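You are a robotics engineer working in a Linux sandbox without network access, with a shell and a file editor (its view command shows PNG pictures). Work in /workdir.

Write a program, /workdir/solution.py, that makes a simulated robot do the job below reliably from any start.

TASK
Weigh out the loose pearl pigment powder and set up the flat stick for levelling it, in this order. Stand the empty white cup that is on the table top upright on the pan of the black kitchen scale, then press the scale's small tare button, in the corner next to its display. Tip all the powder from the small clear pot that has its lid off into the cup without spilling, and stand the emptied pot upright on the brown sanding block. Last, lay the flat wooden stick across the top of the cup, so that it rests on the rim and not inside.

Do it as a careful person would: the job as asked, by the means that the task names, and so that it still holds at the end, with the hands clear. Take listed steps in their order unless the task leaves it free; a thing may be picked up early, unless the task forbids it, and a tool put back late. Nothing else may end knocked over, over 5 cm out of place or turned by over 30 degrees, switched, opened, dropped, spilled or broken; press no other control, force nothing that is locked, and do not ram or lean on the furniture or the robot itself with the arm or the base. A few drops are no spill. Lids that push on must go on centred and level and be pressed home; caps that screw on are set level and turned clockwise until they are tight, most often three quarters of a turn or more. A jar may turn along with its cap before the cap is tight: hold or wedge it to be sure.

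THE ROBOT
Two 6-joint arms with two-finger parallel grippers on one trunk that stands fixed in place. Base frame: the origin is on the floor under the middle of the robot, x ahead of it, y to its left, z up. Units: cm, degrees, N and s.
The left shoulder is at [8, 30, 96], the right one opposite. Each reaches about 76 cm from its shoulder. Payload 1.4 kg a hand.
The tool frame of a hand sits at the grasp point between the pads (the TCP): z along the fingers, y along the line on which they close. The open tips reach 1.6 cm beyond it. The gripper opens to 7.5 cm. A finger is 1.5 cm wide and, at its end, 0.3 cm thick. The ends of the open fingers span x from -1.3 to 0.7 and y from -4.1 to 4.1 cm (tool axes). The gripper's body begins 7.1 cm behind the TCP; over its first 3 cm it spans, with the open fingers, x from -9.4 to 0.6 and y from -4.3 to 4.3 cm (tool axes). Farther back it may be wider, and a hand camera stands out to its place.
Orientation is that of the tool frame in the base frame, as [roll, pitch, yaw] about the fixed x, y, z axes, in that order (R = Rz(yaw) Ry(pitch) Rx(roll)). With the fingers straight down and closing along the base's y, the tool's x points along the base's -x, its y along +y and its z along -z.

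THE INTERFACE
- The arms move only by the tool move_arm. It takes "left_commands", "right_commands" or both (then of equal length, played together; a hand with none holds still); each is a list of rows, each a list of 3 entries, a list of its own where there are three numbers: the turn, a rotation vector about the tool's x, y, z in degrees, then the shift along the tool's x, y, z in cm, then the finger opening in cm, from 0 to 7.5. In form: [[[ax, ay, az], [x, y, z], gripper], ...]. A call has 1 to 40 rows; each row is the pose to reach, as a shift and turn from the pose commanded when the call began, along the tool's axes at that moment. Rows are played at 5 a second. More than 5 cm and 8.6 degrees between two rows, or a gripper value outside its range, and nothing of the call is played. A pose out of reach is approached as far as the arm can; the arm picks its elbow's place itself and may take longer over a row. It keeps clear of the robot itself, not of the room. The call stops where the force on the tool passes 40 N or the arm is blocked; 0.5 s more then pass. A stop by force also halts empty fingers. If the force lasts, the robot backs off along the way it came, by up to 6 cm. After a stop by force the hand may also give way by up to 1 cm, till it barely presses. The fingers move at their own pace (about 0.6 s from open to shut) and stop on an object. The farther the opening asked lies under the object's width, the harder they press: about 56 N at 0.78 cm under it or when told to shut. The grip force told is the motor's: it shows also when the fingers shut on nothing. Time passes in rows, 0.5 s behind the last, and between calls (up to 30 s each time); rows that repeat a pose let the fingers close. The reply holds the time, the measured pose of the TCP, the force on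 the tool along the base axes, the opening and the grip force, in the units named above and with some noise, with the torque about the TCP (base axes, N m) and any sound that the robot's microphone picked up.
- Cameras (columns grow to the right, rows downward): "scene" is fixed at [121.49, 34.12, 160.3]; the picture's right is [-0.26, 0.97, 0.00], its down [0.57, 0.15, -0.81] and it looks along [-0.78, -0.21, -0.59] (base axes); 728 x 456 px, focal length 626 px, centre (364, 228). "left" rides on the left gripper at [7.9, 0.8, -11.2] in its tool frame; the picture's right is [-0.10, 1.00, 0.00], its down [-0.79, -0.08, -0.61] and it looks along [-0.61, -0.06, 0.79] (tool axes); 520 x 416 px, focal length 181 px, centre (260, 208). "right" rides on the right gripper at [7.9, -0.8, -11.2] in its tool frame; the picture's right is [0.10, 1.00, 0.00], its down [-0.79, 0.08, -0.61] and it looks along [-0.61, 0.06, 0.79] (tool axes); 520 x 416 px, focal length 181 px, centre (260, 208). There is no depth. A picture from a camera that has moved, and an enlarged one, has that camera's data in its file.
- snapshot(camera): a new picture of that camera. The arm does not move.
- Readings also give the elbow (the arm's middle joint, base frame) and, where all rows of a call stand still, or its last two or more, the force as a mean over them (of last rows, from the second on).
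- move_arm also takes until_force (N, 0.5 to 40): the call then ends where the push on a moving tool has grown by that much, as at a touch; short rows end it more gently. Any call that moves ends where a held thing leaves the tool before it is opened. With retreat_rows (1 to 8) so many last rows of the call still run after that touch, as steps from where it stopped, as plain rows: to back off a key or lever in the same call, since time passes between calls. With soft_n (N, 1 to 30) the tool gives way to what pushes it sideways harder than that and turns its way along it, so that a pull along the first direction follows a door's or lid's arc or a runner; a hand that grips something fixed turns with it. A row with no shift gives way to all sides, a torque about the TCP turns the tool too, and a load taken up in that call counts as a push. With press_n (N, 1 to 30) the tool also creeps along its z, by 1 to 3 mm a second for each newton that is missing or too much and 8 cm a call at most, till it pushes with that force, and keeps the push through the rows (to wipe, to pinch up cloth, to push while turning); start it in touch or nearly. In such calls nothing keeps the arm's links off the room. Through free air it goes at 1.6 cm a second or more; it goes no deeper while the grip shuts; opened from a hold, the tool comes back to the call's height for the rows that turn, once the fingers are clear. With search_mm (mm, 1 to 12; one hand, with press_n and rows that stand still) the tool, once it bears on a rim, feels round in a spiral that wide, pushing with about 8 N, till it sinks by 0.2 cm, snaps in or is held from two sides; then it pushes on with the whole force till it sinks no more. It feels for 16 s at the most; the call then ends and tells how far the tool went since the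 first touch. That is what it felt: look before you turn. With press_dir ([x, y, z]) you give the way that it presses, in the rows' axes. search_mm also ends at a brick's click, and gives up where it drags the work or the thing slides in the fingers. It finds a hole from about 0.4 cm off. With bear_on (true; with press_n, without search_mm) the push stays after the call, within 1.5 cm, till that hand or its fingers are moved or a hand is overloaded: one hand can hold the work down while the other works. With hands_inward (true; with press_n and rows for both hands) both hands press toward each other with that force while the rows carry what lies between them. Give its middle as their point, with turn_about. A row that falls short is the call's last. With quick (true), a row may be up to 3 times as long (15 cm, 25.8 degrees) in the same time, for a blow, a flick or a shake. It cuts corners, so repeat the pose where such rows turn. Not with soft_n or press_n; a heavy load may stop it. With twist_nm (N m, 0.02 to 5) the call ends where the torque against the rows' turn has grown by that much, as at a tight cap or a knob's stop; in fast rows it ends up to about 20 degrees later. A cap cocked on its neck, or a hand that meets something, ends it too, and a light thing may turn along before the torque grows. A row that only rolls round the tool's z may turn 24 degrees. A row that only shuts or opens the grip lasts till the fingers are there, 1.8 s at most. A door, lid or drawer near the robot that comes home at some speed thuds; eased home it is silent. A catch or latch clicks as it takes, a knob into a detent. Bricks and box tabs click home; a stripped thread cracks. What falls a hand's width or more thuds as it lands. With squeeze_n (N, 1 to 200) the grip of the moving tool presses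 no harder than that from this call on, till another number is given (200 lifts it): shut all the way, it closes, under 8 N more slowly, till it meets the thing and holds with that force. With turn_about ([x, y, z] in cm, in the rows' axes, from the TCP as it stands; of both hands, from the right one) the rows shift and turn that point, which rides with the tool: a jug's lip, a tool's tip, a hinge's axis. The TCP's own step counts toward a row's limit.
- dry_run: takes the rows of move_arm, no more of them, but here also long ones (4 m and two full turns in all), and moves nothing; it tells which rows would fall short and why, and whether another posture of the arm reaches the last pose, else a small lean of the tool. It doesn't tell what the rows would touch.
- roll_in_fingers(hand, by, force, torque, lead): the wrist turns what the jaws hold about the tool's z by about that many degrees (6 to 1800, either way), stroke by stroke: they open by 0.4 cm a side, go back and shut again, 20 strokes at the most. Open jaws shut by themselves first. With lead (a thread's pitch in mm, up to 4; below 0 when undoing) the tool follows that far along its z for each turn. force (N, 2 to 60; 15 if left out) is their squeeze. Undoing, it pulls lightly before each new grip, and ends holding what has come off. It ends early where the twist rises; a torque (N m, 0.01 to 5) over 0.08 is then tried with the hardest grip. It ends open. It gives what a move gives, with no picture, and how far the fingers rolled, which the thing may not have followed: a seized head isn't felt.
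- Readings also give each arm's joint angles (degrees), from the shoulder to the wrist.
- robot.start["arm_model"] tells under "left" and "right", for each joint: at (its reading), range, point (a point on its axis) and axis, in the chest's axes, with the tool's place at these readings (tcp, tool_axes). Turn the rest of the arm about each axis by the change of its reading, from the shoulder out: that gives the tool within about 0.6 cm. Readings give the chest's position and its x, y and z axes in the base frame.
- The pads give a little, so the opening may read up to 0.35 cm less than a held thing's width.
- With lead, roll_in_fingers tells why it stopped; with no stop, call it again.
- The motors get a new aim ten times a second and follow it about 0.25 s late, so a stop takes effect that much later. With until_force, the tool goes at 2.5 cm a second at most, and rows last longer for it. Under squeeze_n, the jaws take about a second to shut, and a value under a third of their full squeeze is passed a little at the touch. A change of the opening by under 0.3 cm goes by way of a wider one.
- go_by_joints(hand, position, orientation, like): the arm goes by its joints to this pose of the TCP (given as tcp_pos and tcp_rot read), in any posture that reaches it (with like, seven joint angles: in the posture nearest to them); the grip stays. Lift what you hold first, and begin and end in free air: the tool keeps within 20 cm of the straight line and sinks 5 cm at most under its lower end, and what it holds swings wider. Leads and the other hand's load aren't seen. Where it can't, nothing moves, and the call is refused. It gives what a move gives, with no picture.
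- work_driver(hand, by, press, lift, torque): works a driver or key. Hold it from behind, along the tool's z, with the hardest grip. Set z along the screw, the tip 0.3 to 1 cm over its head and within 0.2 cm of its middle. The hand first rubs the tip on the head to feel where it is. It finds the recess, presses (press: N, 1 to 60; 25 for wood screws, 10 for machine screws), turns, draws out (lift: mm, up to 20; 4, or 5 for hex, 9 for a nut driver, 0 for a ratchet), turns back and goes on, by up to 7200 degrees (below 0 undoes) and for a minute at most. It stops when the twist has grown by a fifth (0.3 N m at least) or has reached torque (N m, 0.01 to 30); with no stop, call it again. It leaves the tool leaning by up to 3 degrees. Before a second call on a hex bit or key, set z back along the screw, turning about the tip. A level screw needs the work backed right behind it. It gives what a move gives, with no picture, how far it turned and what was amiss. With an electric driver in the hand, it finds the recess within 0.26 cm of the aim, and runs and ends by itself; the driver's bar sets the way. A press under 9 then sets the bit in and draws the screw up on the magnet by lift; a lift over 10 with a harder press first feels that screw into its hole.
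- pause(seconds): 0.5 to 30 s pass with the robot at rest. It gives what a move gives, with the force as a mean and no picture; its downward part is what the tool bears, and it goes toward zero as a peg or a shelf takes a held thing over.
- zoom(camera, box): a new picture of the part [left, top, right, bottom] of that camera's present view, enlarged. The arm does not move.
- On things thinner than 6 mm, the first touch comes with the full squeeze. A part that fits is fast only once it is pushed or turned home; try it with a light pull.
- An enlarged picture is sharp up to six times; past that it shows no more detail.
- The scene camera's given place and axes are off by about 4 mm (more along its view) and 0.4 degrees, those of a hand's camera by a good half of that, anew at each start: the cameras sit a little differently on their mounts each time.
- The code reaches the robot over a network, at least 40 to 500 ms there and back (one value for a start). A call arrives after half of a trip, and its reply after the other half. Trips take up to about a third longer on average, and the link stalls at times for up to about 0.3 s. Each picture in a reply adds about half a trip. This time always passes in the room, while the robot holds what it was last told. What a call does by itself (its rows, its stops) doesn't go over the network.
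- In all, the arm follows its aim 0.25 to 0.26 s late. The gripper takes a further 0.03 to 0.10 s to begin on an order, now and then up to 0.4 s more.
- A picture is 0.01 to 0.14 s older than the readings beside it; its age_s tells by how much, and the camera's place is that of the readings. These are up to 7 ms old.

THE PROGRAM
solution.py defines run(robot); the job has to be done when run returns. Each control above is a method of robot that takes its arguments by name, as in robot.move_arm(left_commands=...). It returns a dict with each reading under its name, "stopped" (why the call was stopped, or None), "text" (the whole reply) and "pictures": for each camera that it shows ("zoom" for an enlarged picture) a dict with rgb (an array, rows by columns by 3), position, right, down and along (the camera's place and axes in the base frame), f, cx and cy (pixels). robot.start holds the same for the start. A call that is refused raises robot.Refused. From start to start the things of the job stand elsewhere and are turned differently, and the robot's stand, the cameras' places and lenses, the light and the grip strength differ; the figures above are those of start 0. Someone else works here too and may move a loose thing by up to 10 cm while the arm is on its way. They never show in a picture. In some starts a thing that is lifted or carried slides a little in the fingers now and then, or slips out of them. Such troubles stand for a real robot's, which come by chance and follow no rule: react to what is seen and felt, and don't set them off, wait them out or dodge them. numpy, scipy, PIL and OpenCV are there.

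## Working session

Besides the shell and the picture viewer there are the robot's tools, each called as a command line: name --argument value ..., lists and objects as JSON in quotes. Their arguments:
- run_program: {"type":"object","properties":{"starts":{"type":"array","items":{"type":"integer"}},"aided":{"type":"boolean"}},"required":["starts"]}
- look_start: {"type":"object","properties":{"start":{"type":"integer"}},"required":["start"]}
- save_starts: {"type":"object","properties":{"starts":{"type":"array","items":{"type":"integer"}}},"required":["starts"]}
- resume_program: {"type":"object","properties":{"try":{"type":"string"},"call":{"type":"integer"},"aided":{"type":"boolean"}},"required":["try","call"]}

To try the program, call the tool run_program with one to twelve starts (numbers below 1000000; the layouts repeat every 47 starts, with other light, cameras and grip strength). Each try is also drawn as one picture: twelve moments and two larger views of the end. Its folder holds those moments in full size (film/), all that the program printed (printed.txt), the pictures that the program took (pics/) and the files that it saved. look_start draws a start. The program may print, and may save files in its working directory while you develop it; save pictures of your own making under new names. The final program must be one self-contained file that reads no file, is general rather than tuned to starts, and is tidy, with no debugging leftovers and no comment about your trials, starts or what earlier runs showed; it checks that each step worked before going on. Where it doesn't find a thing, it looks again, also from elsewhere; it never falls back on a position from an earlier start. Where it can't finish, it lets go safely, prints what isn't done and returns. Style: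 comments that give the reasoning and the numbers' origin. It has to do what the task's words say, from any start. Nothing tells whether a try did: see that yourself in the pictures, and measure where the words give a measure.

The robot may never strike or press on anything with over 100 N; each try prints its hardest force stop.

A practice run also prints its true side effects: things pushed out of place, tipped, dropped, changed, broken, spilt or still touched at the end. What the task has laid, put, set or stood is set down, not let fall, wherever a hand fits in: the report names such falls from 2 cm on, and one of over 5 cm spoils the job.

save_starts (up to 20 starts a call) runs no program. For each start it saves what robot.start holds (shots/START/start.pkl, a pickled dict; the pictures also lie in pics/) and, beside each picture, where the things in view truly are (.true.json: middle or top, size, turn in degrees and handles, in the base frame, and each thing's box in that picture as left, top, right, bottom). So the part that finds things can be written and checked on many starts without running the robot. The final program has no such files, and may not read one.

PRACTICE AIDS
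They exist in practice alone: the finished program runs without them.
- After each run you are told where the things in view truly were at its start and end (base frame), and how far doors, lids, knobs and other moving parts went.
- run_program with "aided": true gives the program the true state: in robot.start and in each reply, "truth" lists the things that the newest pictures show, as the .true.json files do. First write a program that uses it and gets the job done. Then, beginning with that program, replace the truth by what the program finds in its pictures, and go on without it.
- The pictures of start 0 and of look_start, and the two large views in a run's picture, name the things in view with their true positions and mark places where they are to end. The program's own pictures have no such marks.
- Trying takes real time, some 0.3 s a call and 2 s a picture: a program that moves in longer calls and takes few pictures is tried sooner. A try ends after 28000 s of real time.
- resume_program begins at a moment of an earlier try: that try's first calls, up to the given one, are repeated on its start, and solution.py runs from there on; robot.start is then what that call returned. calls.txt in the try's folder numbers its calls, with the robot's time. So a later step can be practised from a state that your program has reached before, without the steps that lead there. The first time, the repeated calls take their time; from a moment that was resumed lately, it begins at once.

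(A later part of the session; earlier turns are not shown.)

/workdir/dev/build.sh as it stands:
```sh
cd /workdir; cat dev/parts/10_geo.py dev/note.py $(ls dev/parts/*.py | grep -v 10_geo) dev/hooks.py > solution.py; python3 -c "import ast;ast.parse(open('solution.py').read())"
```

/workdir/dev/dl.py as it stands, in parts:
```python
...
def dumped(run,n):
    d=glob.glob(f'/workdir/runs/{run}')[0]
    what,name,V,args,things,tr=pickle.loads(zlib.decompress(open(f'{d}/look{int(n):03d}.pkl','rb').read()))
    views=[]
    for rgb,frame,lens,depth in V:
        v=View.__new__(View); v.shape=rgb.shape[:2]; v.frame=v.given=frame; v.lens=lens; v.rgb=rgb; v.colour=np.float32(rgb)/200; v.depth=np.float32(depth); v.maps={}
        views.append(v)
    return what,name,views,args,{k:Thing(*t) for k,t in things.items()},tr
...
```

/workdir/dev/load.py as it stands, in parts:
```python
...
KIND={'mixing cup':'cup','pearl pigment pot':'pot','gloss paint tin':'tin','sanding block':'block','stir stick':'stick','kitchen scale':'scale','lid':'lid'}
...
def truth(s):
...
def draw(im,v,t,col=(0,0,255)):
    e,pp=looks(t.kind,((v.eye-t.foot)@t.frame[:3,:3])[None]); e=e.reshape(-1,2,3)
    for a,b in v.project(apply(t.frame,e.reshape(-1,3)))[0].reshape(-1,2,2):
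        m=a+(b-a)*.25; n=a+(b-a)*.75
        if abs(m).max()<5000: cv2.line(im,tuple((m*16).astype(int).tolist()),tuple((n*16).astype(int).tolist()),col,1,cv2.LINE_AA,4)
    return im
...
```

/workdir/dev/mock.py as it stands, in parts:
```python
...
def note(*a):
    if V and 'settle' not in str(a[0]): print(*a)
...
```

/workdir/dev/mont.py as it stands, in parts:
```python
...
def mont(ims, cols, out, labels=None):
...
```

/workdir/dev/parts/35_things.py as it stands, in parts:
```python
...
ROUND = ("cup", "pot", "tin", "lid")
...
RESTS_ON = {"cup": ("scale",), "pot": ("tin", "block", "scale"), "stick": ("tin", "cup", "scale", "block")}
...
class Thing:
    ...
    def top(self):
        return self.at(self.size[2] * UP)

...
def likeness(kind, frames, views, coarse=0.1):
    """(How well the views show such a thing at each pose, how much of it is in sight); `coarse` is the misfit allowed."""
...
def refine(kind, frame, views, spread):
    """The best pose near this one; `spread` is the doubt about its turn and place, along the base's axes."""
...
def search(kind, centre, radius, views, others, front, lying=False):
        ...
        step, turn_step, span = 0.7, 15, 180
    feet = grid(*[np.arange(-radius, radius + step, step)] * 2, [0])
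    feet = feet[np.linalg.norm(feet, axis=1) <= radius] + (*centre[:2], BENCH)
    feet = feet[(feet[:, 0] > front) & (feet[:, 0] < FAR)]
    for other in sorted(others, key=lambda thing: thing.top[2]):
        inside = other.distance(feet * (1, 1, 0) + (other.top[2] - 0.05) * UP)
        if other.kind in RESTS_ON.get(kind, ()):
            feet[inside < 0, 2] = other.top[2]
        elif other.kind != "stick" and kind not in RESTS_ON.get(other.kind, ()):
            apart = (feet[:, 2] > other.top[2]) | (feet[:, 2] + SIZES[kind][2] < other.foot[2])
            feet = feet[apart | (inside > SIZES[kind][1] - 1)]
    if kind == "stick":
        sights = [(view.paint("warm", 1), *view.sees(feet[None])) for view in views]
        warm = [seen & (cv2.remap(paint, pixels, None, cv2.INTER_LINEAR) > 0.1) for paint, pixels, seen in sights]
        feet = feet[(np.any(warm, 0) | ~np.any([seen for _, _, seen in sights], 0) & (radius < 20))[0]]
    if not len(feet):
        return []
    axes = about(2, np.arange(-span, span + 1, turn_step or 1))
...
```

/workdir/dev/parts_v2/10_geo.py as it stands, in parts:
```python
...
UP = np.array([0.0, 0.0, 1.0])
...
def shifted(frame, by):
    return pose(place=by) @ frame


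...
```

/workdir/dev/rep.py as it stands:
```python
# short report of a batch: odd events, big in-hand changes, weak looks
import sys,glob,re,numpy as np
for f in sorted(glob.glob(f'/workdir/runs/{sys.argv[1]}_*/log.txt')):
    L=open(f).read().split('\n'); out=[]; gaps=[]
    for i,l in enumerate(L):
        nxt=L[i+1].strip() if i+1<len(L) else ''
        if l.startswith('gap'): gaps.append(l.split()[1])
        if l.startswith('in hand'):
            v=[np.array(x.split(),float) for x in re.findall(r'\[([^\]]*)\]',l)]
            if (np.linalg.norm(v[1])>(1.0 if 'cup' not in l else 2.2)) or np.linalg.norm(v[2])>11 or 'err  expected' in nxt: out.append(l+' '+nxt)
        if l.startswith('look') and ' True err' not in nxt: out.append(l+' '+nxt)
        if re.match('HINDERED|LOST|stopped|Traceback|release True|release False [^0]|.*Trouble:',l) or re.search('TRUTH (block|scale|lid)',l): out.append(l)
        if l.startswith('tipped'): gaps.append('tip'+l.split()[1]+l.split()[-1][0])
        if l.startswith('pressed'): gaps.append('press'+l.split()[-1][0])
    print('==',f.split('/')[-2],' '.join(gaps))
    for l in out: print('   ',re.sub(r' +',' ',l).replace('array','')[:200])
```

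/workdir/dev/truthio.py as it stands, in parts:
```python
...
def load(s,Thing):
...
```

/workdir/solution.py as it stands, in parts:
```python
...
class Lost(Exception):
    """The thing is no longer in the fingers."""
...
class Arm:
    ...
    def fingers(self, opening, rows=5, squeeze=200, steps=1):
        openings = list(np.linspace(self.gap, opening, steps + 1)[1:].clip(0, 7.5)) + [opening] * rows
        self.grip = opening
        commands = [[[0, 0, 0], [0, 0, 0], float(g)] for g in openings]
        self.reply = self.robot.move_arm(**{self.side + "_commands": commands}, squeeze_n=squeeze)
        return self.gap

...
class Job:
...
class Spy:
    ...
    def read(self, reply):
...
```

View /workdir/dev/m0.png

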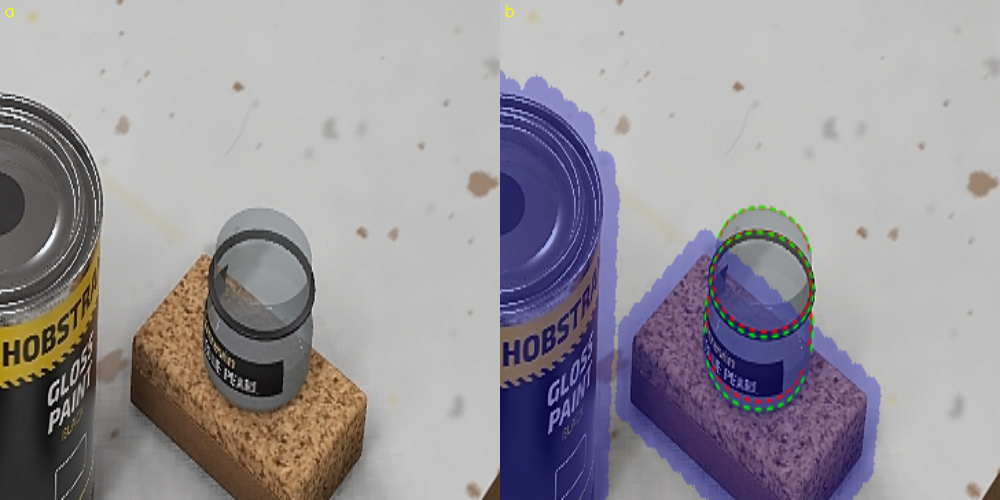

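```bash
cd /workdir && python3 - <<'E'
p='dev/parts/35_things.py'; s=open(p).read()
s=s.replace('''        elif other.kind != "stick" and kind not in RESTS_ON.get(other.kind, ()):
            apart = (feet[:, 2] > other.top[2]) |''','''        if other.kind != "stick" and kind not in RESTS_ON.get(other.kind, ()):
            apart = (feet[:, 2] >= other.top[2]) |''')
open(p,'w').write(s)
E
cat > dev/force.py <<'E'
# usage: force.py START:KIND:FRACTION ...  -> appends a forced-drop hook to solution.py (development only)
import sys,json
S={}
for a in sys.argv[1:]:
    s,k,f=a.split(':')
    t=[t for t in json.load(open(f'/workdir/shots/{int(s)%47}/pics/000_scene.true.json'))['things'] if t['name']=='mixing cup'][0]
    S[tuple(t['centre'][:2])]=(k,float(f))
open('/workdir/solution.py','a').write('''

FORCE = %r
def force():
    carry, init = Job.carry, Job.__init__
    def init2(self, robot):
        init(self, robot)
        c = robot.truth["cup"][0][:2]
        self.force = next((v for k, v in FORCE.items() if np.linalg.norm(c - k) < 0.3), None)
        note("FORCE", self.force)
    def carry2(self, poses):
        if self.force and len(poses) > 8:
            k, f = self.force
            if k == self.name or (self.name == "pot" and (k == "full" or k == "empty" and self.emptied and abs(self.way[0][2, 2]) > 0.35)):
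                self.force = None
                carry(self, poses[:int(f * len(poses))])
                self.arm.fingers(self.grip.opening, 2)
                self.arm.fingers(0, 3, 20)
                raise Lost()
        carry(self, poses)
    Job.carry, Job.__init__ = carry2, init2
force()
'''%S)
E
sh dev/build.sh && python3 dev/mock.py 3 && python3 dev/mock.py 7 slippot 8 && python3 dev/force.py 0:full:0.55 1:full:0.7 2:empty:0.6 7:empty:0.8 8:empty:0.5 12:stick:0.6 19:cup:0.6 && tail -22 solution.py | head -5
```

```text
  release cup [57.69  9.4  92.04] fall 0.2
  release pot [ 61.37  -9.17 102.52] fall 0.7
  release pot [ 64.43 -30.07  93.28] fall 0.3
  release stick [ 57.64   9.02 101.92] fall 0.6
Done: the powder is in the tared cup, the pot is on the block and the stick lies across the rim.
3  t 305 calls 108 pics 69 least 0.5 True True True
  release cup [52.86  3.35 91.86] fall 0.1
  release pot [ 53.96  -5.5  104.77] fall 14.8
Stopped: no arm can both take the pot and bring it where it is to go. Not done: tipping the powder into the cup, standing the pot on the block, laying the stick across the cup, the last check.
7 slippot t 168 calls 54 pics 40 least 0.8 True False False


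FORCE = {(69.5, 27.2): ('full', 0.55), (72.7, 1.8): ('full', 0.7), (61.0, 22.5): ('empty', 0.6), (67.8, 21.2): ('empty', 0.8), (66.0, 39.0): ('empty', 0.5), (61.0, 34.0): ('stick', 0.6), (66.0, 28.7): ('cup', 0.6)}
def force():
    carry, init = Job.carry, Job.__init__
```

run_program --starts '[6,0,1,2,7,8,12,19]' --aided true

```text
start 6: the program ran to its end; ended at 340 s after 159 calls; force stops 0; side effects: none; picture: runs/019_start6/film.png
truly, at the start (base frame, cm): mixing cup middle [69.5, 15.6, 94.7], turned -66.0 degrees; kitchen scale pan top [52.8, 11.9, 91.8], turned -90.0 degrees; kitchen scale tare button middle [42.4, 6.4, 91.9], slid to -0.0 (shut 0.0, open 0.2); pearl pigment pot middle [55.1, -3.4, 104.0], turned 2.0 degrees; sanding block middle [54.0, -25.9, 91.5], turned -96.0 degrees; stir stick middle [48.0, 36.9, 101.9], turned -105.0 degrees; gloss paint tin middle [48.0, 36.9, 95.9], turned -90.0 degrees; kitchen scale middle [51.0, 11.9, 90.9], turned -90.0 degrees; lid middle [42.0, -5.1, 90.5], turned -90.0 degrees; glove drawer middle [56.4, -10.5, 76.5], slid to 0.0 (shut 0.0, open 38.0); gloss paint tin middle [55.0, -5.1, 95.9], turned -90.0 degrees; clamp drawer middle [56.5, 50.2, 76.5], slid to 0.0 (shut 0.0, open 38.0); mixing drawer middle [56.5, -61.8, 76.5], slid to 0.0 (shut 0.0, open 38.0)
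truly, at the end (base frame, cm): mixing cup middle [52.3, 12.0, 96.5], turned -65.0 degrees; kitchen scale pan top [52.8, 11.9, 91.8], turned -90.0 degrees; kitchen scale tare button middle [42.4, 6.4, 91.9], slid to -0.0 (shut 0.0, open 0.2); pearl pigment pot middle [53.7, -25.5, 95.2], turned 48.0 degrees; sanding block middle [54.0, -25.9, 91.5], turned -96.0 degrees; stir stick middle [51.9, 12.1, 101.4], turned -115.0 degrees; gloss paint tin middle [48.0, 36.9, 95.9], turned -90.0 degrees
truly, parts that move: kitchen scale tare button slides from 0 (shut) to 2 (open) mm: -0 at the start, -0 to 0.6 on the way, -0 at the end; glove drawer slides from 0 (shut) to 380 (open) mm: 0 at the start, 0 to 0 on the way, 0 at the end; clamp drawer slides from 0 (shut) to 380 (open) mm: 0 at the start, 0 to 0 on the way, 0 at the end; mixing drawer slides from 0 (shut) to 380 (open) mm: 0 at the start, 0 to 0 on the way, 0 at the end
Done: the powder is in the tared cup, the pot is on the block and the stick lies across the rim.

start 0: the program ran to its end; ended at 282 s after 114 calls; force stops 0; side effects: pearl pot tipped; pearl pot was dropped, not set down; something was spilt; picture: runs/019_start0/film.png
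truly, at the start (base frame, cm): mixing cup middle [69.5, 27.2, 94.7], turned -133.0 degrees; kitchen scale pan top [52.8, 17.6, 91.8], turned -90.0 degrees; kitchen scale tare button middle [42.4, 12.1, 91.9], slid to -0.0 (shut 0.0, open 0.2); pearl pigment pot middle [53.1, 0.3, 104.0], turned 154.0 degrees; sanding block middle [51.2, -24.1, 91.5], turned -1.0 degrees; stir stick middle [48.0, 42.6, 101.9], turned -105.0 degrees; gloss paint tin middle [48.0, 42.6, 95.9], turned -90.0 degrees; kitchen scale middle [51.0, 17.6, 90.9], turned -90.0 degrees; lid middle [42.0, 0.6, 90.5], turned -90.0 degrees; mixing drawer middle [56.5, -51.8, 76.5], slid to 0.0 (shut 0.0, open 38.0); gloss paint tin middle [55.0, 0.6, 95.9], turned -90.0 degrees; glove drawer middle [56.4, -0.5, 76.5], slid to 0.0 (shut 0.0, open 38.0); clamp drawer middle [56.5, 60.2, 76.5], slid to 0.0 (shut 0.0, open 38.0)
truly, at the end (base frame, cm): mixing cup middle [52.4, 17.4, 96.5], turned -132.0 degrees; kitchen scale pan top [52.8, 17.6, 91.8], turned -90.0 degrees; kitchen scale tare button middle [42.4, 12.1, 91.9], slid to -0.0 (shut 0.0, open 0.2); pearl pigment pot middle [49.7, 6.6, 93.2], turned -141.0 degrees; sanding block middle [51.2, -24.1, 91.5], turned -1.0 degrees; stir stick middle [48.0, 42.6, 101.9], turned -105.0 degrees; gloss paint tin middle [48.0, 42.6, 95.9], turned -90.0 degrees
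truly, parts that move: kitchen scale tare button slides from 0 (shut) to 2 (open) mm: -0 at the start, -0 to 2 on the way, -0 at the end; mixing drawer slides from 0 (shut) to 380 (open) mm: 0 at the start, 0 to 0 on the way, 0 at the end; glove drawer slides from 0 (shut) to 380 (open) mm: 0 at the start, 0 to 0 on the way, 0 at the end; clamp drawer slides from 0 (shut) to 380 (open) mm: 0 at the start, 0 to 0 on the way, 0 at the end
Stopped: no arm can both take the pot and bring it where it is to go. Not done: tipping the powder into the cup, standing the pot on the block, laying the stick across the cup, the last check.

start 1: the program ran to its end; ended at 124 s after 44 calls; force stops 0; side effects: none; picture: runs/019_start1/film.png
truly, at the start (base frame, cm): mixing cup middle [72.7, 1.8, 94.7], turned -8.0 degrees; kitchen scale pan top [52.8, -12.2, 91.8], turned -90.0 degrees; kitchen scale tare button middle [42.4, -17.7, 91.9], slid to -0.0 (shut 0.0, open 0.2); pearl pigment pot middle [56.2, -28.6, 104.0], turned 143.0 degrees; sanding block middle [51.2, -42.4, 91.5], turned -138.0 degrees; stir stick middle [48.0, 12.8, 101.9], turned -105.0 degrees; lid middle [42.0, -29.2, 90.5], turned -90.0 degrees; gloss paint tin middle [48.0, 12.8, 95.9], turned -90.0 degrees; gloss paint tin middle [55.0, -29.2, 95.9], turned -90.0 degrees; kitchen scale middle [51.0, -12.2, 90.9], turned -90.0 degrees; glove drawer middle [56.4, -10.5, 76.5], slid to 0.0 (shut 0.0, open 38.0); clamp drawer middle [56.5, 50.2, 76.5], slid to 0.0 (shut 0.0, open 38.0); mixing drawer middle [56.5, -61.8, 76.5], slid to 0.0 (shut 0.0, open 38.0)
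truly, at the end (base frame, cm): mixing cup middle [72.7, 1.8, 94.7], turned -8.0 degrees; kitchen scale pan top [52.8, -12.2, 91.8], turned -90.0 degrees; pearl pigment pot middle [56.2, -28.6, 104.0], turned 143.0 degrees; sanding block middle [51.2, -42.4, 91.5], turned -138.0 degrees; stir stick middle [48.0, 12.8, 101.9], turned -105.0 degrees; lid middle [42.0, -29.2, 90.5], turned -90.0 degrees
truly, parts that move: kitchen scale tare button slides from 0 (shut) to 2 (open) mm: -0 at the start, -0 to -0 on the way, -0 at the end; glove drawer slides from 0 (shut) to 380 (open) mm: 0 at the start, 0 to 0 on the way, 0 at the end; clamp drawer slides from 0 (shut) to 380 (open) mm: 0 at the start, 0 to 0 on the way, 0 at the end; mixing drawer slides from 0 (shut) to 380 (open) mm: 0 at the start, 0 to 0 on the way, 0 at the end
Stopped: no arm can both take the cup and bring it where it is to go. Not done: standing the cup on the scale, pressing tare, tipping the powder into the cup, standing the pot on the block, laying the stick across the cup, the last check.

start 2: the program ran to its end; ended at 479 s after 222 calls; force stops 0; side effects: pearl pot tipped; pearl pot was dropped, not set down; picture: runs/019_start2/film.png
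truly, at the start (base frame, cm): mixing cup middle [61.0, 22.5, 94.7], turned -90.0 degrees; kitchen scale pan top [52.8, 6.5, 91.8], turned -90.0 degrees; kitchen scale tare button middle [42.4, 1.0, 91.9], slid to -0.0 (shut 0.0, open 0.2); pearl pigment pot middle [54.5, -13.1, 104.0], turned 1.0 degrees; sanding block middle [47.5, -36.0, 91.5], turned -104.0 degrees; stir stick middle [48.0, 31.5, 101.9], turned -105.0 degrees; gloss paint tin middle [48.0, 31.5, 95.9], turned -90.0 degrees; lid middle [42.0, -10.5, 90.5], turned -90.0 degrees; kitchen scale middle [51.0, 6.5, 90.9], turned -90.0 degrees; gloss paint tin middle [55.0, -10.5, 95.9], turned -90.0 degrees; glove drawer middle [56.4, -10.5, 76.5], slid to 0.0 (shut 0.0, open 38.0); clamp drawer middle [56.5, 50.2, 76.5], slid to 0.0 (shut 0.0, open 38.0); mixing drawer middle [56.5, -61.8, 76.5], slid to 0.0 (shut 0.0, open 38.0)
truly, at the end (base frame, cm): mixing cup middle [53.2, 6.7, 96.5], turned -100.0 degrees; kitchen scale tare button middle [42.4, 1.0, 91.9], slid to -0.0 (shut 0.0, open 0.2); pearl pigment pot middle [75.4, -30.3, 92.6], turned -11.0 degrees; sanding block middle [47.4, -36.1, 91.5], turned -104.0 degrees; stir stick middle [48.0, 31.5, 101.9], turned -105.0 degrees; gloss paint tin middle [48.0, 31.5, 95.9], turned -90.0 degrees
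truly, parts that move: kitchen scale tare button slides from 0 (shut) to 2 (open) mm: -0 at the start, -0 to 1.9 on the way, -0 at the end; glove drawer slides from 0 (shut) to 380 (open) mm: 0 at the start, 0 to 0 on the way, 0 at the end; clamp drawer slides from 0 (shut) to 380 (open) mm: 0 at the start, 0 to 0 on the way, 0 at the end; mixing drawer slides from 0 (shut) to 380 (open) mm: 0 at the start, 0 to 0 on the way, 0 at the end
Stopped: the pot could not be picked up. Not done: standing the pot on the block, laying the stick across the cup, the last check.

start 7: the program ran to its end; ended at 444 s after 215 calls; force stops 0; side effects: pearl pot tipped; pearl pot was dropped, not set down; picture: runs/019_start7/film.png
truly, at the start (base frame, cm): mixing cup middle [67.8, 21.2, 94.7], turned 80.0 degrees; kitchen scale pan top [52.8, 3.1, 91.8], turned -90.0 degrees; kitchen scale tare button middle [42.4, -2.4, 91.9], slid to -0.0 (shut 0.0, open 0.2); pearl pigment pot middle [53.4, -13.5, 104.0], turned -21.0 degrees; sanding block middle [50.7, -31.5, 91.5], turned 148.0 degrees; stir stick middle [48.0, 28.1, 101.9], turned -105.0 degrees; gloss paint tin middle [48.0, 28.1, 95.9], turned -90.0 degrees; lid middle [42.0, -13.9, 90.5], turned -90.0 degrees; gloss paint tin middle [55.0, -13.9, 95.9], turned -90.0 degrees; kitchen scale middle [51.0, 3.1, 90.9], turned -90.0 degrees; mixing drawer middle [56.5, -41.8, 76.5], slid to 0.0 (shut 0.0, open 38.0); glove drawer middle [56.4, 9.5, 76.5], slid to 0.0 (shut 0.0, open 38.0)
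truly, at the end (base frame, cm): mixing cup middle [53.0, 2.9, 96.5], turned 79.0 degrees; kitchen scale tare button middle [42.4, -2.4, 91.9], slid to -0.0 (shut 0.0, open 0.2); pearl pigment pot middle [55.0, -23.6, 92.6], turned -30.0 degrees; sanding block middle [50.7, -31.5, 91.5], turned 148.0 degrees; stir stick middle [48.0, 28.1, 101.9], turned -105.0 degrees
truly, parts that move: kitchen scale tare button slides from 0 (shut) to 2 (open) mm: -0 at the start, -0 to 1.6 on the way, -0 at the end; mixing drawer slides from 0 (shut) to 380 (open) mm: 0 at the start, 0 to 0 on the way, 0 at the end; glove drawer slides from 0 (shut) to 380 (open) mm: 0 at the start, 0 to 0 on the way, 0 at the end; heat gun fan turns from 0 (shut) to 360 (open) degrees: 0 at the start, 0 to 0 on the way, 0 at the end
Stopped: the pot could not be picked up. Not done: standing the pot on the block, laying the stick across the cup, the last check.

start 8: the program ran to its end; ended at 568 s after 239 calls; force stops 0; side effects: pearl pot tipped; pearl pot was dropped, not set down; picture: runs/019_start8/film.png
truly, at the start (base frame, cm): mixing cup middle [66.0, 39.0, 94.7], turned -90.0 degrees; kitchen scale tare button middle [47.4, 17.5, 91.9], slid to -0.0 (shut 0.0, open 0.2); pearl pigment pot middle [59.4, 7.1, 104.0], turned 136.0 degrees; sanding block middle [67.4, -11.0, 91.5], turned -64.0 degrees; stir stick middle [53.0, 48.0, 101.9], turned -105.0 degrees; kitchen scale middle [56.0, 23.0, 90.9], turned -90.0 degrees; lid middle [47.0, 6.0, 90.5], turned -90.0 degrees; gloss paint tin middle [53.0, 48.0, 95.9], turned -90.0 degrees; gloss paint tin middle [60.0, 6.0, 95.9], turned -90.0 degrees; mixing drawer middle [61.5, -51.8, 76.5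], slid to 0.0 (shut 0.0, open 38.0); glove drawer middle [61.4, -0.5, 76.5], slid to 0.0 (shut 0.0, open 38.0); clamp drawer middle [61.5, 60.2, 76.5], slid to 0.0 (shut 0.0, open 38.0)
truly, at the end (base frame, cm): mixing cup middle [57.7, 23.1, 96.5], turned -95.0 degrees; kitchen scale tare button middle [47.4, 17.5, 91.9], slid to -0.0 (shut 0.0, open 0.2); pearl pigment pot middle [66.8, -0.4, 92.6], turned 3.0 degrees; sanding block middle [67.4, -11.2, 91.5], turned -63.0 degrees; stir stick middle [53.0, 48.0, 101.9], turned -105.0 degrees; gloss paint tin middle [53.0, 48.0, 95.9], turned -90.0 degrees
truly, parts that move: kitchen scale tare button slides from 0 (shut) to 2 (open) mm: -0 at the start, -0 to 1.4 on the way, -0 at the end; mixing drawer slides from 0 (shut) to 380 (open) mm: 0 at the start, 0 to 0 on the way, 0 at the end; glove drawer slides from 0 (shut) to 380 (open) mm: 0 at the start, 0 to 0 on the way, 0 at the end; clamp drawer slides from 0 (shut) to 380 (open) mm: 0 at the start, 0 to 0 on the way, 0 at the end; cam clamp lever turns from 0 (shut) to 90 (open) degrees: 0 at the start, 0 to 0 on the way, 0 at the end
Stopped: the pot could not be picked up. Not done: standing the pot on the block, laying the stick across the cup, the last check.

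start 12: the program ran to its end; ended at 403 s after 183 calls; force stops 0; side effects: none; picture: runs/019_start12/film.png
truly, at the start (base frame, cm): mixing cup middle [61.0, 34.0, 94.7], turned -90.0 degrees; kitchen scale pan top [52.8, 18.0, 91.8], turned -90.0 degrees; kitchen scale tare button middle [42.4, 12.5, 91.9], slid to -0.0 (shut 0.0, open 0.2); pearl pigment pot middle [54.0, 2.1, 104.0], turned 55.0 degrees; sanding block middle [52.5, -15.0, 91.5], turned 118.0 degrees; stir stick middle [48.0, 43.0, 101.9], turned -105.0 degrees; gloss paint tin middle [48.0, 43.0, 95.9], turned -90.0 degrees; kitchen scale middle [51.0, 18.0, 90.9], turned -90.0 degrees; lid middle [42.0, 1.0, 90.5], turned -90.0 degrees; glove drawer middle [56.4, -5.5, 76.5], slid to 0.0 (shut 0.0, open 38.0); clamp drawer middle [56.5, 55.2, 76.5], slid to 0.0 (shut 0.0, open 38.0); gloss paint tin middle [55.0, 1.0, 95.9], turned -90.0 degrees; mixing drawer middle [56.5, -56.8, 76.5], slid to 0.0 (shut 0.0, open 38.0)
truly, at the end (base frame, cm): mixing cup middle [52.6, 17.9, 96.5], turned -81.0 degrees; kitchen scale tare button middle [42.4, 12.5, 91.9], slid to -0.0 (shut 0.0, open 0.2); pearl pigment pot middle [52.6, -15.2, 95.2], turned 60.0 degrees; sanding block middle [52.5, -15.0, 91.5], turned 118.0 degrees; stir stick middle [51.6, 29.2, 91.5], turned -106.0 degrees; gloss paint tin middle [48.0, 43.0, 95.9], turned -90.0 degrees
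truly, parts that move: kitchen scale tare button slides from 0 (shut) to 2 (open) mm: -0 at the start, -0 to 2 on the way, -0 at the end; glove drawer slides from 0 (shut) to 380 (open) mm: 0 at the start, 0 to 0 on the way, 0 at the end; clamp drawer slides from 0 (shut) to 380 (open) mm: 0 at the start, 0 to 0 on the way, 0 at the end; mixing drawer slides from 0 (shut) to 380 (open) mm: 0 at the start, 0 to 0 on the way, 0 at the end; cam clamp lever turns from 0 (shut) to 90 (open) degrees: 0 at the start, 0 to 0 on the way, 0 at the end
Stopped: no arm can both take the stick and bring it where it is to go. Not done: laying the stick across the cup, the last check.

start 19: the program ran to its end; ended at 409 s after 180 calls; force stops 0; side effects: none; picture: runs/019_start19/film.png
truly, at the start (base frame, cm): mixing cup middle [66.0, 28.7, 94.7], turned -90.0 degrees; kitchen scale pan top [57.8, 12.7, 91.8], turned -90.0 degrees; kitchen scale tare button middle [47.4, 7.2, 91.9], slid to -0.0 (shut 0.0, open 0.2); pearl pigment pot middle [59.3, -2.0, 104.0], turned 82.0 degrees; sanding block middle [46.2, -18.0, 91.5], turned -46.0 degrees; stir stick middle [53.0, 37.7, 101.9], turned -105.0 degrees; gloss paint tin middle [53.0, 37.7, 95.9], turned -90.0 degrees; lid middle [47.0, -4.3, 90.5], turned -90.0 degrees; kitchen scale middle [56.0, 12.7, 90.9], turned -90.0 degrees; gloss paint tin middle [60.0, -4.3, 95.9], turned -90.0 degrees; glove drawer middle [61.4, -5.5, 76.5], slid to 0.0 (shut 0.0, open 38.0); clamp drawer middle [61.5, 55.2, 76.5], slid to 0.0 (shut 0.0, open 38.0); mixing drawer middle [61.5, -56.8, 76.5], slid to 0.0 (shut 0.0, open 38.0)
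truly, at the end (base frame, cm): mixing cup middle [57.8, 12.5, 96.5], turned -99.0 degrees; kitchen scale pan top [57.8, 12.7, 91.8], turned -90.0 degrees; kitchen scale tare button middle [47.4, 7.2, 91.9], slid to -0.0 (shut 0.0, open 0.2); pearl pigment pot middle [46.6, -18.3, 95.2], turned 101.0 degrees; sanding block middle [46.2, -18.0, 91.5], turned -46.0 degrees; stir stick middle [58.1, 11.4, 101.4], turned -105.0 degrees
truly, parts that move: kitchen scale tare button slides from 0 (shut) to 2 (open) mm: -0 at the start, -0 to 2 on the way, -0 at the end; glove drawer slides from 0 (shut) to 380 (open) mm: 0 at the start, 0 to 0 on the way, 0 at the end; clamp drawer slides from 0 (shut) to 380 (open) mm: 0 at the start, 0 to 0 on the way, 0 at the end; mixing drawer slides from 0 (shut) to 380 (open) mm: 0 at the start, 0 to 0 on the way, 0 at the end
Done: the powder is in the tared cup, the pot is on the block and the stick lies across the rim.
```

```bash
cd /workdir; python3 dev/rep.py 019 | cut -c1-190 | head -120; echo; tail -32 runs/019_start1/log.txt | cut -c1-170
```

```text
== 019_start0 0.77 pressT 5.32 0.4
    LOST pot None 0.0
    in hand pot [51.47 7.74 94.85] [ 2. -0.17 0.21] [ -1.3 -26.81 1.12] 0.4 #31 call 107 t=258 err [ 0.87 -0.46 0.22] expected err [ 0.51 -0.35 1.16]
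     TRUTH lid [41.9 0.6 90.5] [90.0, 91.1] -90.0 0
    Traceback (most recent call last):
    <run_path>.Trouble: no arm can both take the pot and bring it where it is to go
== 019_start1 
    Traceback (most recent call last):
    <run_path>.Trouble: no arm can both take the cup and bring it where it is to go
== 019_start12 0.49 0.48 pressT 5.2 tip170T 5.3 0.09
    LOST stick None 0.0
    Traceback (most recent call last):
    <run_path>.Trouble: no arm can both take the stick and bring it where it is to go
== 019_start19 0.55 0.64 pressT 5.21 tip170T 5.2 0.14
    LOST cup None 0.0
== 019_start2 0.49 pressT 5.16 tip170T 5.37 0.0 0.0 0.0 0.02 0.01 0.0 0.0
    LOST pot None 0.0
    Traceback (most recent call last):
    <run_path>.Trouble: the pot could not be picked up
== 019_start6 0.61 pressT 5.3 tip170T 5.3 0.14
== 019_start7 0.6 pressT 5.3 tip170T 5.16 0.0 0.0 0.0 0.01 0.0 0.01 0.0
    LOST pot None 0.0
    Traceback (most recent call last):
    <run_path>.Trouble: the pot could not be picked up
== 019_start8 0.83 pressT 5.25 tip170T 5.08 0.0 0.0 0.0 0.0 0.0 0.02
    LOST pot None 0.01
    look pot [66.96 -2.77 90. ] -0.43 [(([ 61.2 , 2.59, 101.8 ]), -0.27)] #39 call 140 t=325 False err [ 0.06 -2.29 -0.4 ]
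    look pot [67. -2.74 90. ] -0.4 [(([ 62.21, 6.85, 101.8 ]), -0.3)] #41 call 147 t=351 False err [ 0.15 -2.34 -0.4 ]
    look pot [67. -2.74 90. ] -0.39 [(([ 59.92, 6.43, 101.8 ]), -0.31)] #43 call 154 t=377 False err [ 0.15 -2.33 -0.4 ]
    look pot [66.95 -2.74 90. ] -0.44 [(([ 60.81, 2.5 , 101.8 ]), -0.24)] #45 call 164 t=391 False err [ 0.15 -2.33 -0.4 ]
    look pot [66.97 -2.78 90. ] -0.42 [(([ 60.73, 2.6 , 101.8 ]), -0.25)] #49 call 183 t=433 False err [ 0.16 -2.33 -0.4 ]
    look pot [66.95 -2.74 90. ] -0.43 [(([ 60.73, 2.58, 101.8 ]), -0.28)] #53 call 200 t=473 False err [ 0.16 -2.34 -0.4 ]
    look pot [67.02 -2.73 90. ] -0.37 [(([ 61.92, 7.03, 101.8 ]), -0.33)] #55 call 207 t=498 False err [ 0.16 -2.34 -0.4 ]
    look pot [66.97 -2.75 90. ] -0.44 [(([ 60.73, 2.57, 101.8 ]), -0.24)] #57 call 217 t=513 False err [ 0.16 -2.34 -0.4 ]
    look pot [66.91 -2.68 90. ] -0.43 [(([ 61.88, 2.48, 101.8 ]), -0.31)] #61 call 236 t=554 False err [ 0.15 -2.33 -0.4 ]
    Traceback (most recent call last):
    <run_path>.Trouble: the pot could not be picked up

plan 27.126089572920748 left of 9
route left [49.62  0.01  2.93] [20.65  2.93]
no match left
look cup [72.41  1.51 90.  ] 0.02 [(array([74.65, -1.43, 90.  ]), 0.33)]
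     #17 call 42 t=111 True err [ 1.95 -3.23  0.05]
Traceback (most recent call last):
  File "solution.py", line 1494, in run
    step()
    ~~~~^^
  File "solution.py", line 1348, in place_cup
    self.bring("cup", "scale", PAN, lambda cup, scale: cup_on_pan(cup, scale, 2.0))
    ~~~~~~~~~~^^^^^^^^^^^^^^^^^^^^^^^^^^^^^^^^^^^^^^^^^^^^^^^^^^^^^^^^^^^^^^^^^^^^^
  File "solution.py", line 1338, in bring
    self.attempt(step, "the %s does not stay on the %s" % (name, target))
    ~~~~~~~~~~~~^^^^^^^^^^^^^^^^^^^^^^^^^^^^^^^^^^^^^^^^^^^^^^^^^^^^^^^^^
  File "solution.py", line 1312, in attempt
    if step():
       ~~~~^^
  File "solution.py", line 1334, in step
    self.take(name, USES[name], then)
    ~~~~~~~~~^^^^^^^^^^^^^^^^^^^^^^^^
  File "solution.py", line 1190, in take
    arm, self.things[name], grip, way = plan_take(self.arms, self.things[name], uses, self.others(name), then)
                                        ~~~~~~~~~^^^^^^^^^^^^^^^^^^^^^^^^^^^^^^^^^^^^^^^^^^^^^^^^^^^^^^^^^^^^^
  File "solution.py", line 920, in plan_take
    return cheapest(plans, "no arm can both take the %s and bring it where it is to go" % thing.kind)
  File "solution.py", line 926, in cheapest
    raise Trouble(complaint)
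<run_path>.Trouble: no arm can both take the cup and bring it where it is to go

route left [68.09  0.19  3.31] [ 3.5  20.55]
END cpu 15.474168454 MB 362
```

```bash
cd /workdir && head -60 runs/019_start1/log.txt | cut -c1-200; python3 dev/dl.py 019_start1:17 -h
```

```text
FORCE ('full', 0.7)
seek tin 1 [(array([ 56.36, -29.22,  90.  ]), 0.43)] [0.43, 0.36, 0.36]
     #1 call 6 t=7 err 
seek tin 2 [(array([49.29, 12.99, 90.  ]), 0.36)] [0.36, 0.22, 0.12]
     #2 call 6 t=7 err 
seek cup [(array([74.08,  1.97, 90.  ]), 0.47)] [0.47, 0.24, 0.22]
     #3 call 6 t=7 err [1.38 0.17 0.05]
seek scale [(array([ 52.25, -11.98,  90.  ]), 0.46)] [0.46, -0.06, -0.07]
     #4 call 6 t=7 err [1.25 0.22 0.  ]
seek stick [(array([ 49.32,  12.84, 101.8 ]), 0.53)] [0.53, 0.03, -0.01]
     #5 call 6 t=7 err [1.32 0.04 0.  ]
seek block [(array([ 52.56, -42.07,  90.  ]), 0.52)] [0.52, 0.09, 0.08]
     #6 call 6 t=7 err [1.36 0.33 0.  ]
seek lid [(array([ 43.3 , -29.03,  90.  ]), 0.54)] [0.54, 0.15, 0.09]
     #7 call 6 t=7 err [1.3  0.17 0.05]
seek pot [(array([ 57.54, -28.72, 101.8 ]), 0.37)] [0.37, 0.22, 0.14]
     #8 call 6 t=7 err [ 1.34 -0.12  0.  ]
route left [40.15  0.   10.99] [21.32 11.04]
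route left [15.59  0.   10.49] [11.31 10.91]
route left [20.61  0.    9.45] [10.77  9.76]
cal [56, 44, 33] [1.97 1.46 1.22]
route left [48.    0.    8.08] [ 8.84 12.36]
cal [56, 44, 33, 36] [2.82 1.39 1.44 1.21]
route left [38.34  0.   10.12] [12.2  10.49]
cal [56, 44, 33, 36, 47] [2.4  1.99 2.25 1.29 2.34]
route left [30.16  0.    7.42] [10.77  7.44]
cal [56, 44, 33, 36, 47, 64] [1.72 1.99 2.61 1.88 2.76 2.07]
route left [20.7   0.    6.23] [7.28 9.01]
cal [56, 44, 33, 36, 47, 64, 44] [1.92 2.18 2.34 2.1  2.65 2.13 1.68]
route left [54.61  0.    8.67] [ 9.22 20.57]
route right [35.16  0.   13.52] [21.27 13.92]
route right [15.96  0.    7.79] [13.87  7.79]
route right [45.56  0.25  3.25] [7.92 5.04]
cal [56, 44, 33, 36, 47, 64, 44, 36, 23, 45] [1.99 2.1  2.56 2.17 2.72 2.11 1.88 0.9  1.25 0.61]
route right [46.92  0.    3.73] [ 4.78 11.65]
cal [56, 44, 33, 36, 47, 64, 44, 36, 23, 45, 37] [1.98 2.18 2.56 2.28 2.7  2.22 1.84 1.87 1.27 0.97 1.44]
route right [38.65  0.   11.93] [11.49 18.  ]
no match right
route right [30.39  0.   12.96] [18.2  12.96]
cal [56, 44, 33, 36, 47, 64, 44, 36, 23, 45, 37, 22] [2.03 2.1  2.55 2.39 2.79 2.29 2.   1.68 1.38 0.98 1.45 1.7 ]
route right [20.46  0.    5.87] [12.92  5.87]
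cal [56, 44, 33, 36, 47, 64, 44, 36, 23, 45, 37, 22, 34] [2.04 2.12 2.54 2.51 2.83 2.38 2.01 1.9  1.53 1.05 1.23 1.75 1.93]
route right [47.67  0.    3.77] [ 5.65 21.09]
seek tin 1 [(array([ 54.69, -29.22,  90.  ]), 0.45)] [0.45, 0.45, 0.44]
     #9 call 37 t=96 err 
seek tin 2 [(array([47.73, 12.89, 90.  ]), 0.37)] [0.37, 0.25, 0.22]
     #10 call 37 t=96 err 
seek cup [(array([72.29,  1.87, 90.  ]), 0.46)] [0.46, 0.46, 0.24]
     #11 call 37 t=96 err [-0.41  0.07  0.05]
seek scale [(array([ 50.63, -12.08,  90.  ]), 0.49)] [0.49, 0.49, 0.49]
     #12 call 37 t=96 err [-0.37  0.12  0.  ]
seek stick [(array([ 47.78,  12.74, 101.8 ]), 0.54)] [0.54, 0.35, 0.35]
     #13 call 37 t=96 err [-0.22 -0.06  0.  ]
seek block [(array([ 50.89, -42.26,  90.  ]), 0.52)] [0.52, 0.52, 0.52]
     #14 call 37 t=96 err [-0.31  0.14  0.  ]
seek lid [(array([ 41.66, -29.24,  90.  ]), 0.54)] [0.54, 0.42, 0.32]
     #15 call 37 t=96 err [-0.34 -0.04  0.05]
seek pot [(array([ 55.92, -28.7 , 101.8 ]), 0.36)] [0.36, 0.29, 0.25]
     #16 call 37 t=96 err [-0.28 -0.1   0.  ]
plan 27.126089572920748 left of 9
```

View /workdir/dev/m0.png

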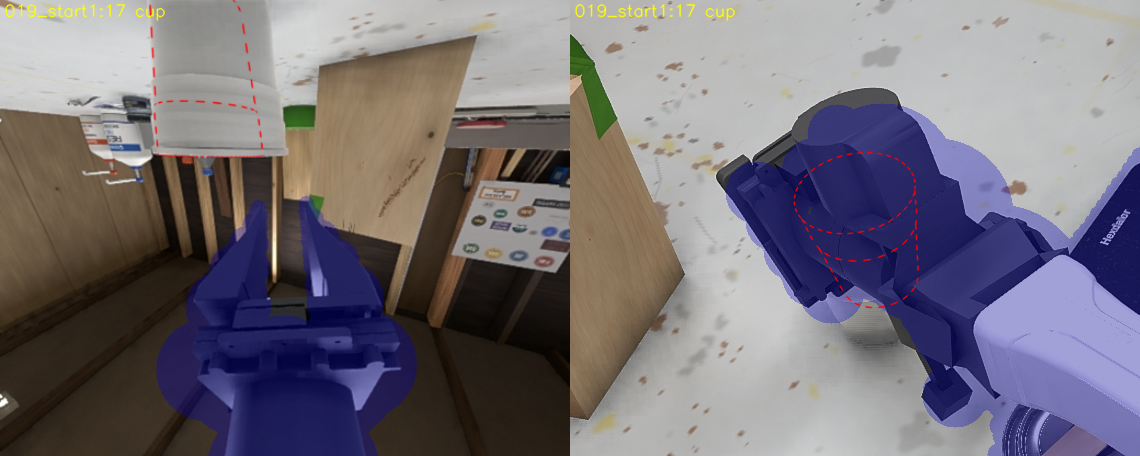

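```bash
cd /workdir && cat > dev/t14.py <<'E'
exec(open('/workdir/dev/dl.py').read().split("if __name__")[0])
what,name,views,args,things,tr=dumped('019_start1',17)
old=args[2]; print(old[:3,3],tr['cup'],views[0].eye)
ims=[]
for sp in ([0,0,0,.3,.3,0],[0,0,0,.3,.3,.3],[0,0,0,.5,.5,.3],[0,0,0,1,1,.5]):
    t=refine('cup',old,views,sp); print(sp,t.foot,t.score)
    v=views[0]; im=np.ascontiguousarray(v.rgb[...,::-1]).copy(); draw(im,v,t); ims.append(cv2.resize(im[:180,100:300],(500,450)))
v=views[0]; im=np.ascontiguousarray(v.rgb[...,::-1]).copy(); draw(im,v,Thing('cup',old)); ims[0]=cv2.resize(im[:180,100:300],(500,450))
mont([ims[0],ims[3]],2,'/workdir/dev/m0.png',['prior','free'])
E
python3 dev/t14.py
```

```text
[72.29  1.87 90.  ] (array([72.7,  1.8, 94.7]), [90.0, 99.5], -8.0, 0) [59.84 10.96 98.59]
[0, 0, 0, 0.3, 0.3, 0] [72.41  1.51 90.  ] 0.020878932900004775
[0, 0, 0, 0.3, 0.3, 0.3] [72.49  1.43 89.41] 0.4054160750709394
[0, 0, 0, 0.5, 0.5, 0.3] [72.51  1.41 89.41] 0.40658010827969293
[0, 0, 0, 1, 1, 0.5] [72.57  1.34 89.39] 0.4106576957032445
```

View /workdir/dev/m0.png

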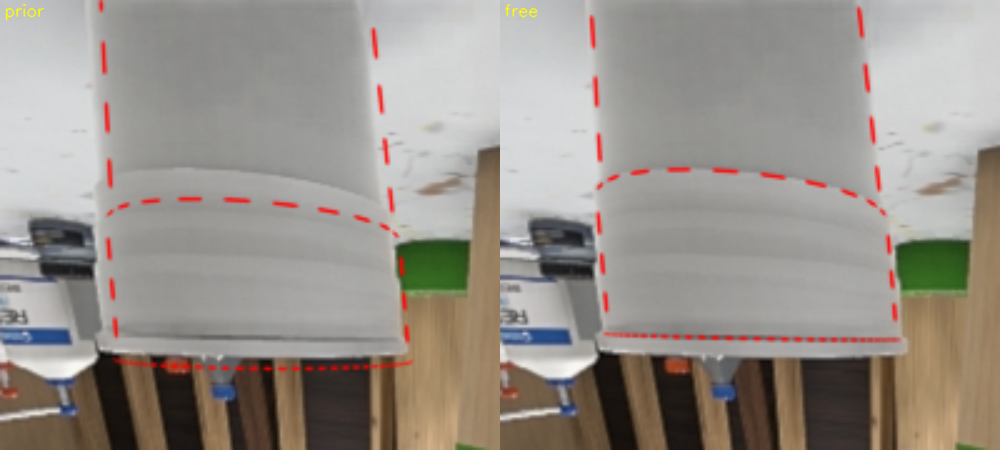

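```bash
cd /workdir && cat > dev/t15.py <<'E'
exec(open('/workdir/dev/dl.py').read().split("if __name__")[0])
rows=[]
for f in sorted(glob.glob('/workdir/runs/01[89]_*/look*.pkl')):
    r=f.split('/')[-2]; n=int(f[-7:-4])
    what,name,views,args,things,tr=dumped(r,n)
    if what!='seek' or len(views)!=2 or len(args)!=3: continue
    old=Thing(name.split()[0],args[2])
    if old.lies or name not in tr or np.linalg.norm((old.foot+old.top)/2-tr[name][0])>2: continue
    doubt=[0,0,1.5*(old.kind not in ROUND),.3,.3]
    near=refine(old.kind,old.frame,views,doubt+[0]); base=views[0].frame; out=[]
    for dz in (-.75,-.5,-.25,0,.25,.5,.75):
        views[0].frame=shifted(base,dz*UP); out.append(refine(old.kind,old.frame,views,doubt+[0]).score)
    views[0].frame=base
    sh=[likeness(old.kind,old.frame[None],[v])[1][0] for v in views]
    k=int(np.argmax(out)); rows.append((name,out[3],out[k],(k-3)*.25))
    if out[k]>out[3]+.07: print(r,n,name,np.array(out),'shown',np.array(sh))
for name in ('cup','pot','stick','scale','block'):
    R=np.array([r[1:] for r in rows if r[0]==name]); print(name,len(R),'near pct',np.percentile(R[:,0],[0,10,50]),'best',np.percentile(R[:,1],[0,10,50]),'dz mean %.2f sd %.2f'%(R[:,2].mean(),R[:,2].std()))
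E
time python3 dev/t15.py
```

```text
018_start10 26 pot [-0.03 -0.05  0.03  0.18  0.32  0.25  0.21] shown [0.29 0.52]
018_start10 38 pot [-0.25 -0.13  0.2   0.05 -0.24 -0.25 -0.12] shown [0.98 0.69]
018_start11 34 pot [ 0.13  0.29  0.27 -0.01 -0.13 -0.11 -0.1 ] shown [0.72 1.  ]
018_start11 41 pot [ 0.01  0.14  0.34  0.09 -0.11 -0.11 -0.09] shown [0.74 1.  ]
018_start11 42 pot [-0.09 -0.04  0.1  -0.02 -0.07 -0.1  -0.06] shown [0.98 1.  ]
018_start11 43 pot [-0.2   0.03  0.25 -0.16 -0.19 -0.16  0.01] shown [0.79 0.97]
018_start11 47 pot [ 0.02  0.21  0.01 -0.08 -0.02  0.1   0.08] shown [0.98 1.  ]
018_start14 25 pot [-0.08 -0.15 -0.15  0.1   0.31 -0.02 -0.12] shown [0.69 1.  ]
018_start14 28 pot [-0.11 -0.16 -0.06  0.13  0.24 -0.05 -0.14] shown [0.69 1.  ]
018_start14 29 pot [-0.03 -0.09 -0.05  0.19  0.29  0.03 -0.11] shown [0.69 0.97]
018_start24 25 pot [ 0.03 -0.08 -0.16  0.2   0.22  0.29  0.07] shown [0.69 1.  ]
018_start24 32 pot [-0.05 -0.15 -0.21  0.06  0.12  0.21 -0.16] shown [0.72 1.  ]
018_start24 33 pot [-0.13 -0.16 -0.16  0.05  0.17  0.09 -0.03] shown [0.98 1.  ]
018_start24 37 block [0.11 0.12 0.12 0.27 0.32 0.44 0.42] shown [0.58 1.  ]
018_start3 24 cup [0.35 0.38 0.47 0.4  0.4  0.34 0.27] shown [1. 1.]
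018_start3 32 pot [-0.12  0.11  0.33  0.09 -0.12 -0.15 -0.1 ] shown [0.69 1.  ]
018_start3 37 block [0.08 0.09 0.17 0.24 0.27 0.33 0.34] shown [0.56 1.  ]
018_start4 23 scale [0.01 0.05 0.11 0.24 0.32 0.18 0.15] shown [0.84 0.52]
018_start4 25 scale [-0.07  0.06  0.14  0.23  0.32  0.22  0.15] shown [0.83 0.54]
018_start4 31 cup [-0.09 -0.1   0.1   0.01  0.09 -0.04 -0.04] shown [0.77 0.9 ]
018_start4 34 pot [-0.22  0.08  0.3   0.21 -0.01 -0.18  0.  ] shown [0.72 1.  ]
018_start4 39 block [0.14 0.31 0.36 0.43 0.52 0.4  0.36] shown [0.57 0.65]
018_start4 45 cup [0.21 0.23 0.22 0.26 0.36 0.34 0.35] shown [0.64 0.66]
018_start41 17 cup [-0.03  0.04  0.18  0.23  0.39  0.29  0.32] shown [0.83 0.84]
018_start41 22 cup [0.06 0.23 0.32 0.31 0.39 0.33 0.29] shown [0.81 0.81]
018_start41 37 block [0.25 0.29 0.36 0.37 0.43 0.43 0.47] shown [0.6  0.83]
018_start6 21 scale [0.24 0.25 0.27 0.39 0.54 0.4  0.27] shown [0.21 0.38]
018_start6 23 scale [0.2  0.24 0.31 0.41 0.49 0.44 0.32] shown [0.79 0.46]
018_start6 25 pot [-0.16  0.01  0.29  0.17 -0.06 -0.17 -0.14] shown [0.74 0.9 ]
019_start0 18 cup [0.22 0.28 0.41 0.36 0.46 0.31 0.29] shown [1.   0.91]
019_start0 21 scale [0.25 0.22 0.2  0.28 0.42 0.35 0.28] shown [0.21 0.55]
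019_start0 25 pot [ 0.01 -0.08 -0.07  0.11  0.35  0.13 -0.13] shown [0.76 1.  ]
019_start0 26 pot [-0.01 -0.06  0.02  0.13  0.24  0.31  0.2 ] shown [0.67 1.  ]
019_start1 17 cup [-0.34 -0.29 -0.05  0.02  0.34  0.26  0.3 ] shown [0.84 0.1 ]
019_start12 34 pot [-0.16  0.17  0.21  0.13  0.02 -0.23 -0.2 ] shown [0.76 1.  ]
019_start12 41 pot [ 0.1   0.11  0.21  0.04 -0.25 -0.28 -0.21] shown [0.78 1.  ]
019_start12 43 pot [-0.57 -0.54  0.21  0.07 -0.5  -0.55 -0.5 ] shown [0.83 0.12]
019_start12 46 block [0.14 0.16 0.29 0.32 0.45 0.46 0.34] shown [0.53 0.65]
019_start12 47 pot [-0.21 -0.24 -0.19  0.17  0.32 -0.14 -0.2 ] shown [1.   0.78]
019_start19 18 cup [-0.09  0.07  0.17  0.21  0.36  0.25  0.16] shown [1.   0.57]
019_start19 29 pot [-0.    0.08  0.22  0.08 -0.03 -0.27 -0.23] shown [0.76 1.  ]
019_start19 36 pot [-0.26  0.05  0.24  0.06 -0.05 -0.24 -0.24] shown [0.74 1.  ]
019_start19 41 block [0.08 0.11 0.23 0.25 0.37 0.34 0.28] shown [0.53 1.  ]
019_start2 24 cup [0.3  0.3  0.29 0.39 0.47 0.45 0.36] shown [1. 1.]
019_start2 25 pot [-0.16  0.15  0.31  0.08 -0.1  -0.13 -0.12] shown [0.71 1.  ]
019_start2 29 cup [0.14 0.15 0.3  0.21 0.34 0.19 0.18] shown [0.77 0.9 ]
019_start2 32 pot [-0.03  0.24  0.3   0.12 -0.1  -0.09 -0.05] shown [0.74 1.  ]
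019_start6 18 cup [0.   0.18 0.25 0.33 0.4  0.28 0.18] shown [1.   0.53]
019_start6 23 scale [0.16 0.23 0.3  0.4  0.5  0.44 0.29] shown [0.79 0.49]
019_start6 25 pot [-0.16  0.05  0.28  0.07 -0.14 -0.15 -0.13] shown [0.74 0.84]
019_start6 32 pot [-0.19  0.01  0.23  0.09 -0.02 -0.19 -0.11] shown [0.72 0.88]
019_start6 38 pot [-0.07 -0.1  -0.1   0.04  0.36  0.08 -0.05] shown [1. 1.]
019_start7 18 cup [-0.03  0.13  0.21  0.22  0.32  0.18  0.19] shown [1.  0.9]
019_start7 25 pot [ 0.11  0.25  0.17 -0.1  -0.12 -0.01  0.02] shown [0.76 1.  ]
019_start7 26 pot [0.15 0.38 0.42 0.3  0.09 0.13 0.19] shown [0.62 1.  ]
019_start7 32 pot [ 0.06  0.28  0.07 -0.07 -0.16 -0.1  -0.09] shown [0.76 1.  ]
019_start8 26 pot [0.14 0.25 0.32 0.2  0.11 0.12 0.17] shown [0.52 0.9 ]
019_start8 29 cup [0.15 0.19 0.22 0.23 0.39 0.24 0.22] shown [0.76 0.71]
cup 92 near pct [0.01 0.25 0.35] best [0.1  0.31 0.37] dz mean 0.12 sd 0.23
pot 82 near pct [-0.16  0.05  0.18] best [0.07 0.16 0.26] dz mean -0.09 sd 0.27
stick 28 near pct [0.42 0.46 0.53] best [0.42 0.46 0.53] dz mean -0.75 sd 0.00
scale 35 near pct [0.23 0.25 0.39] best [0.24 0.28 0.4 ] dz mean 0.11 sd 0.17
block 10 near pct [0.24 0.25 0.32] best [0.3  0.33 0.38] dz mean 0.33 sd 0.30
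real	1m30.620s
user	1m27.295s
sys	0m1.007s
```

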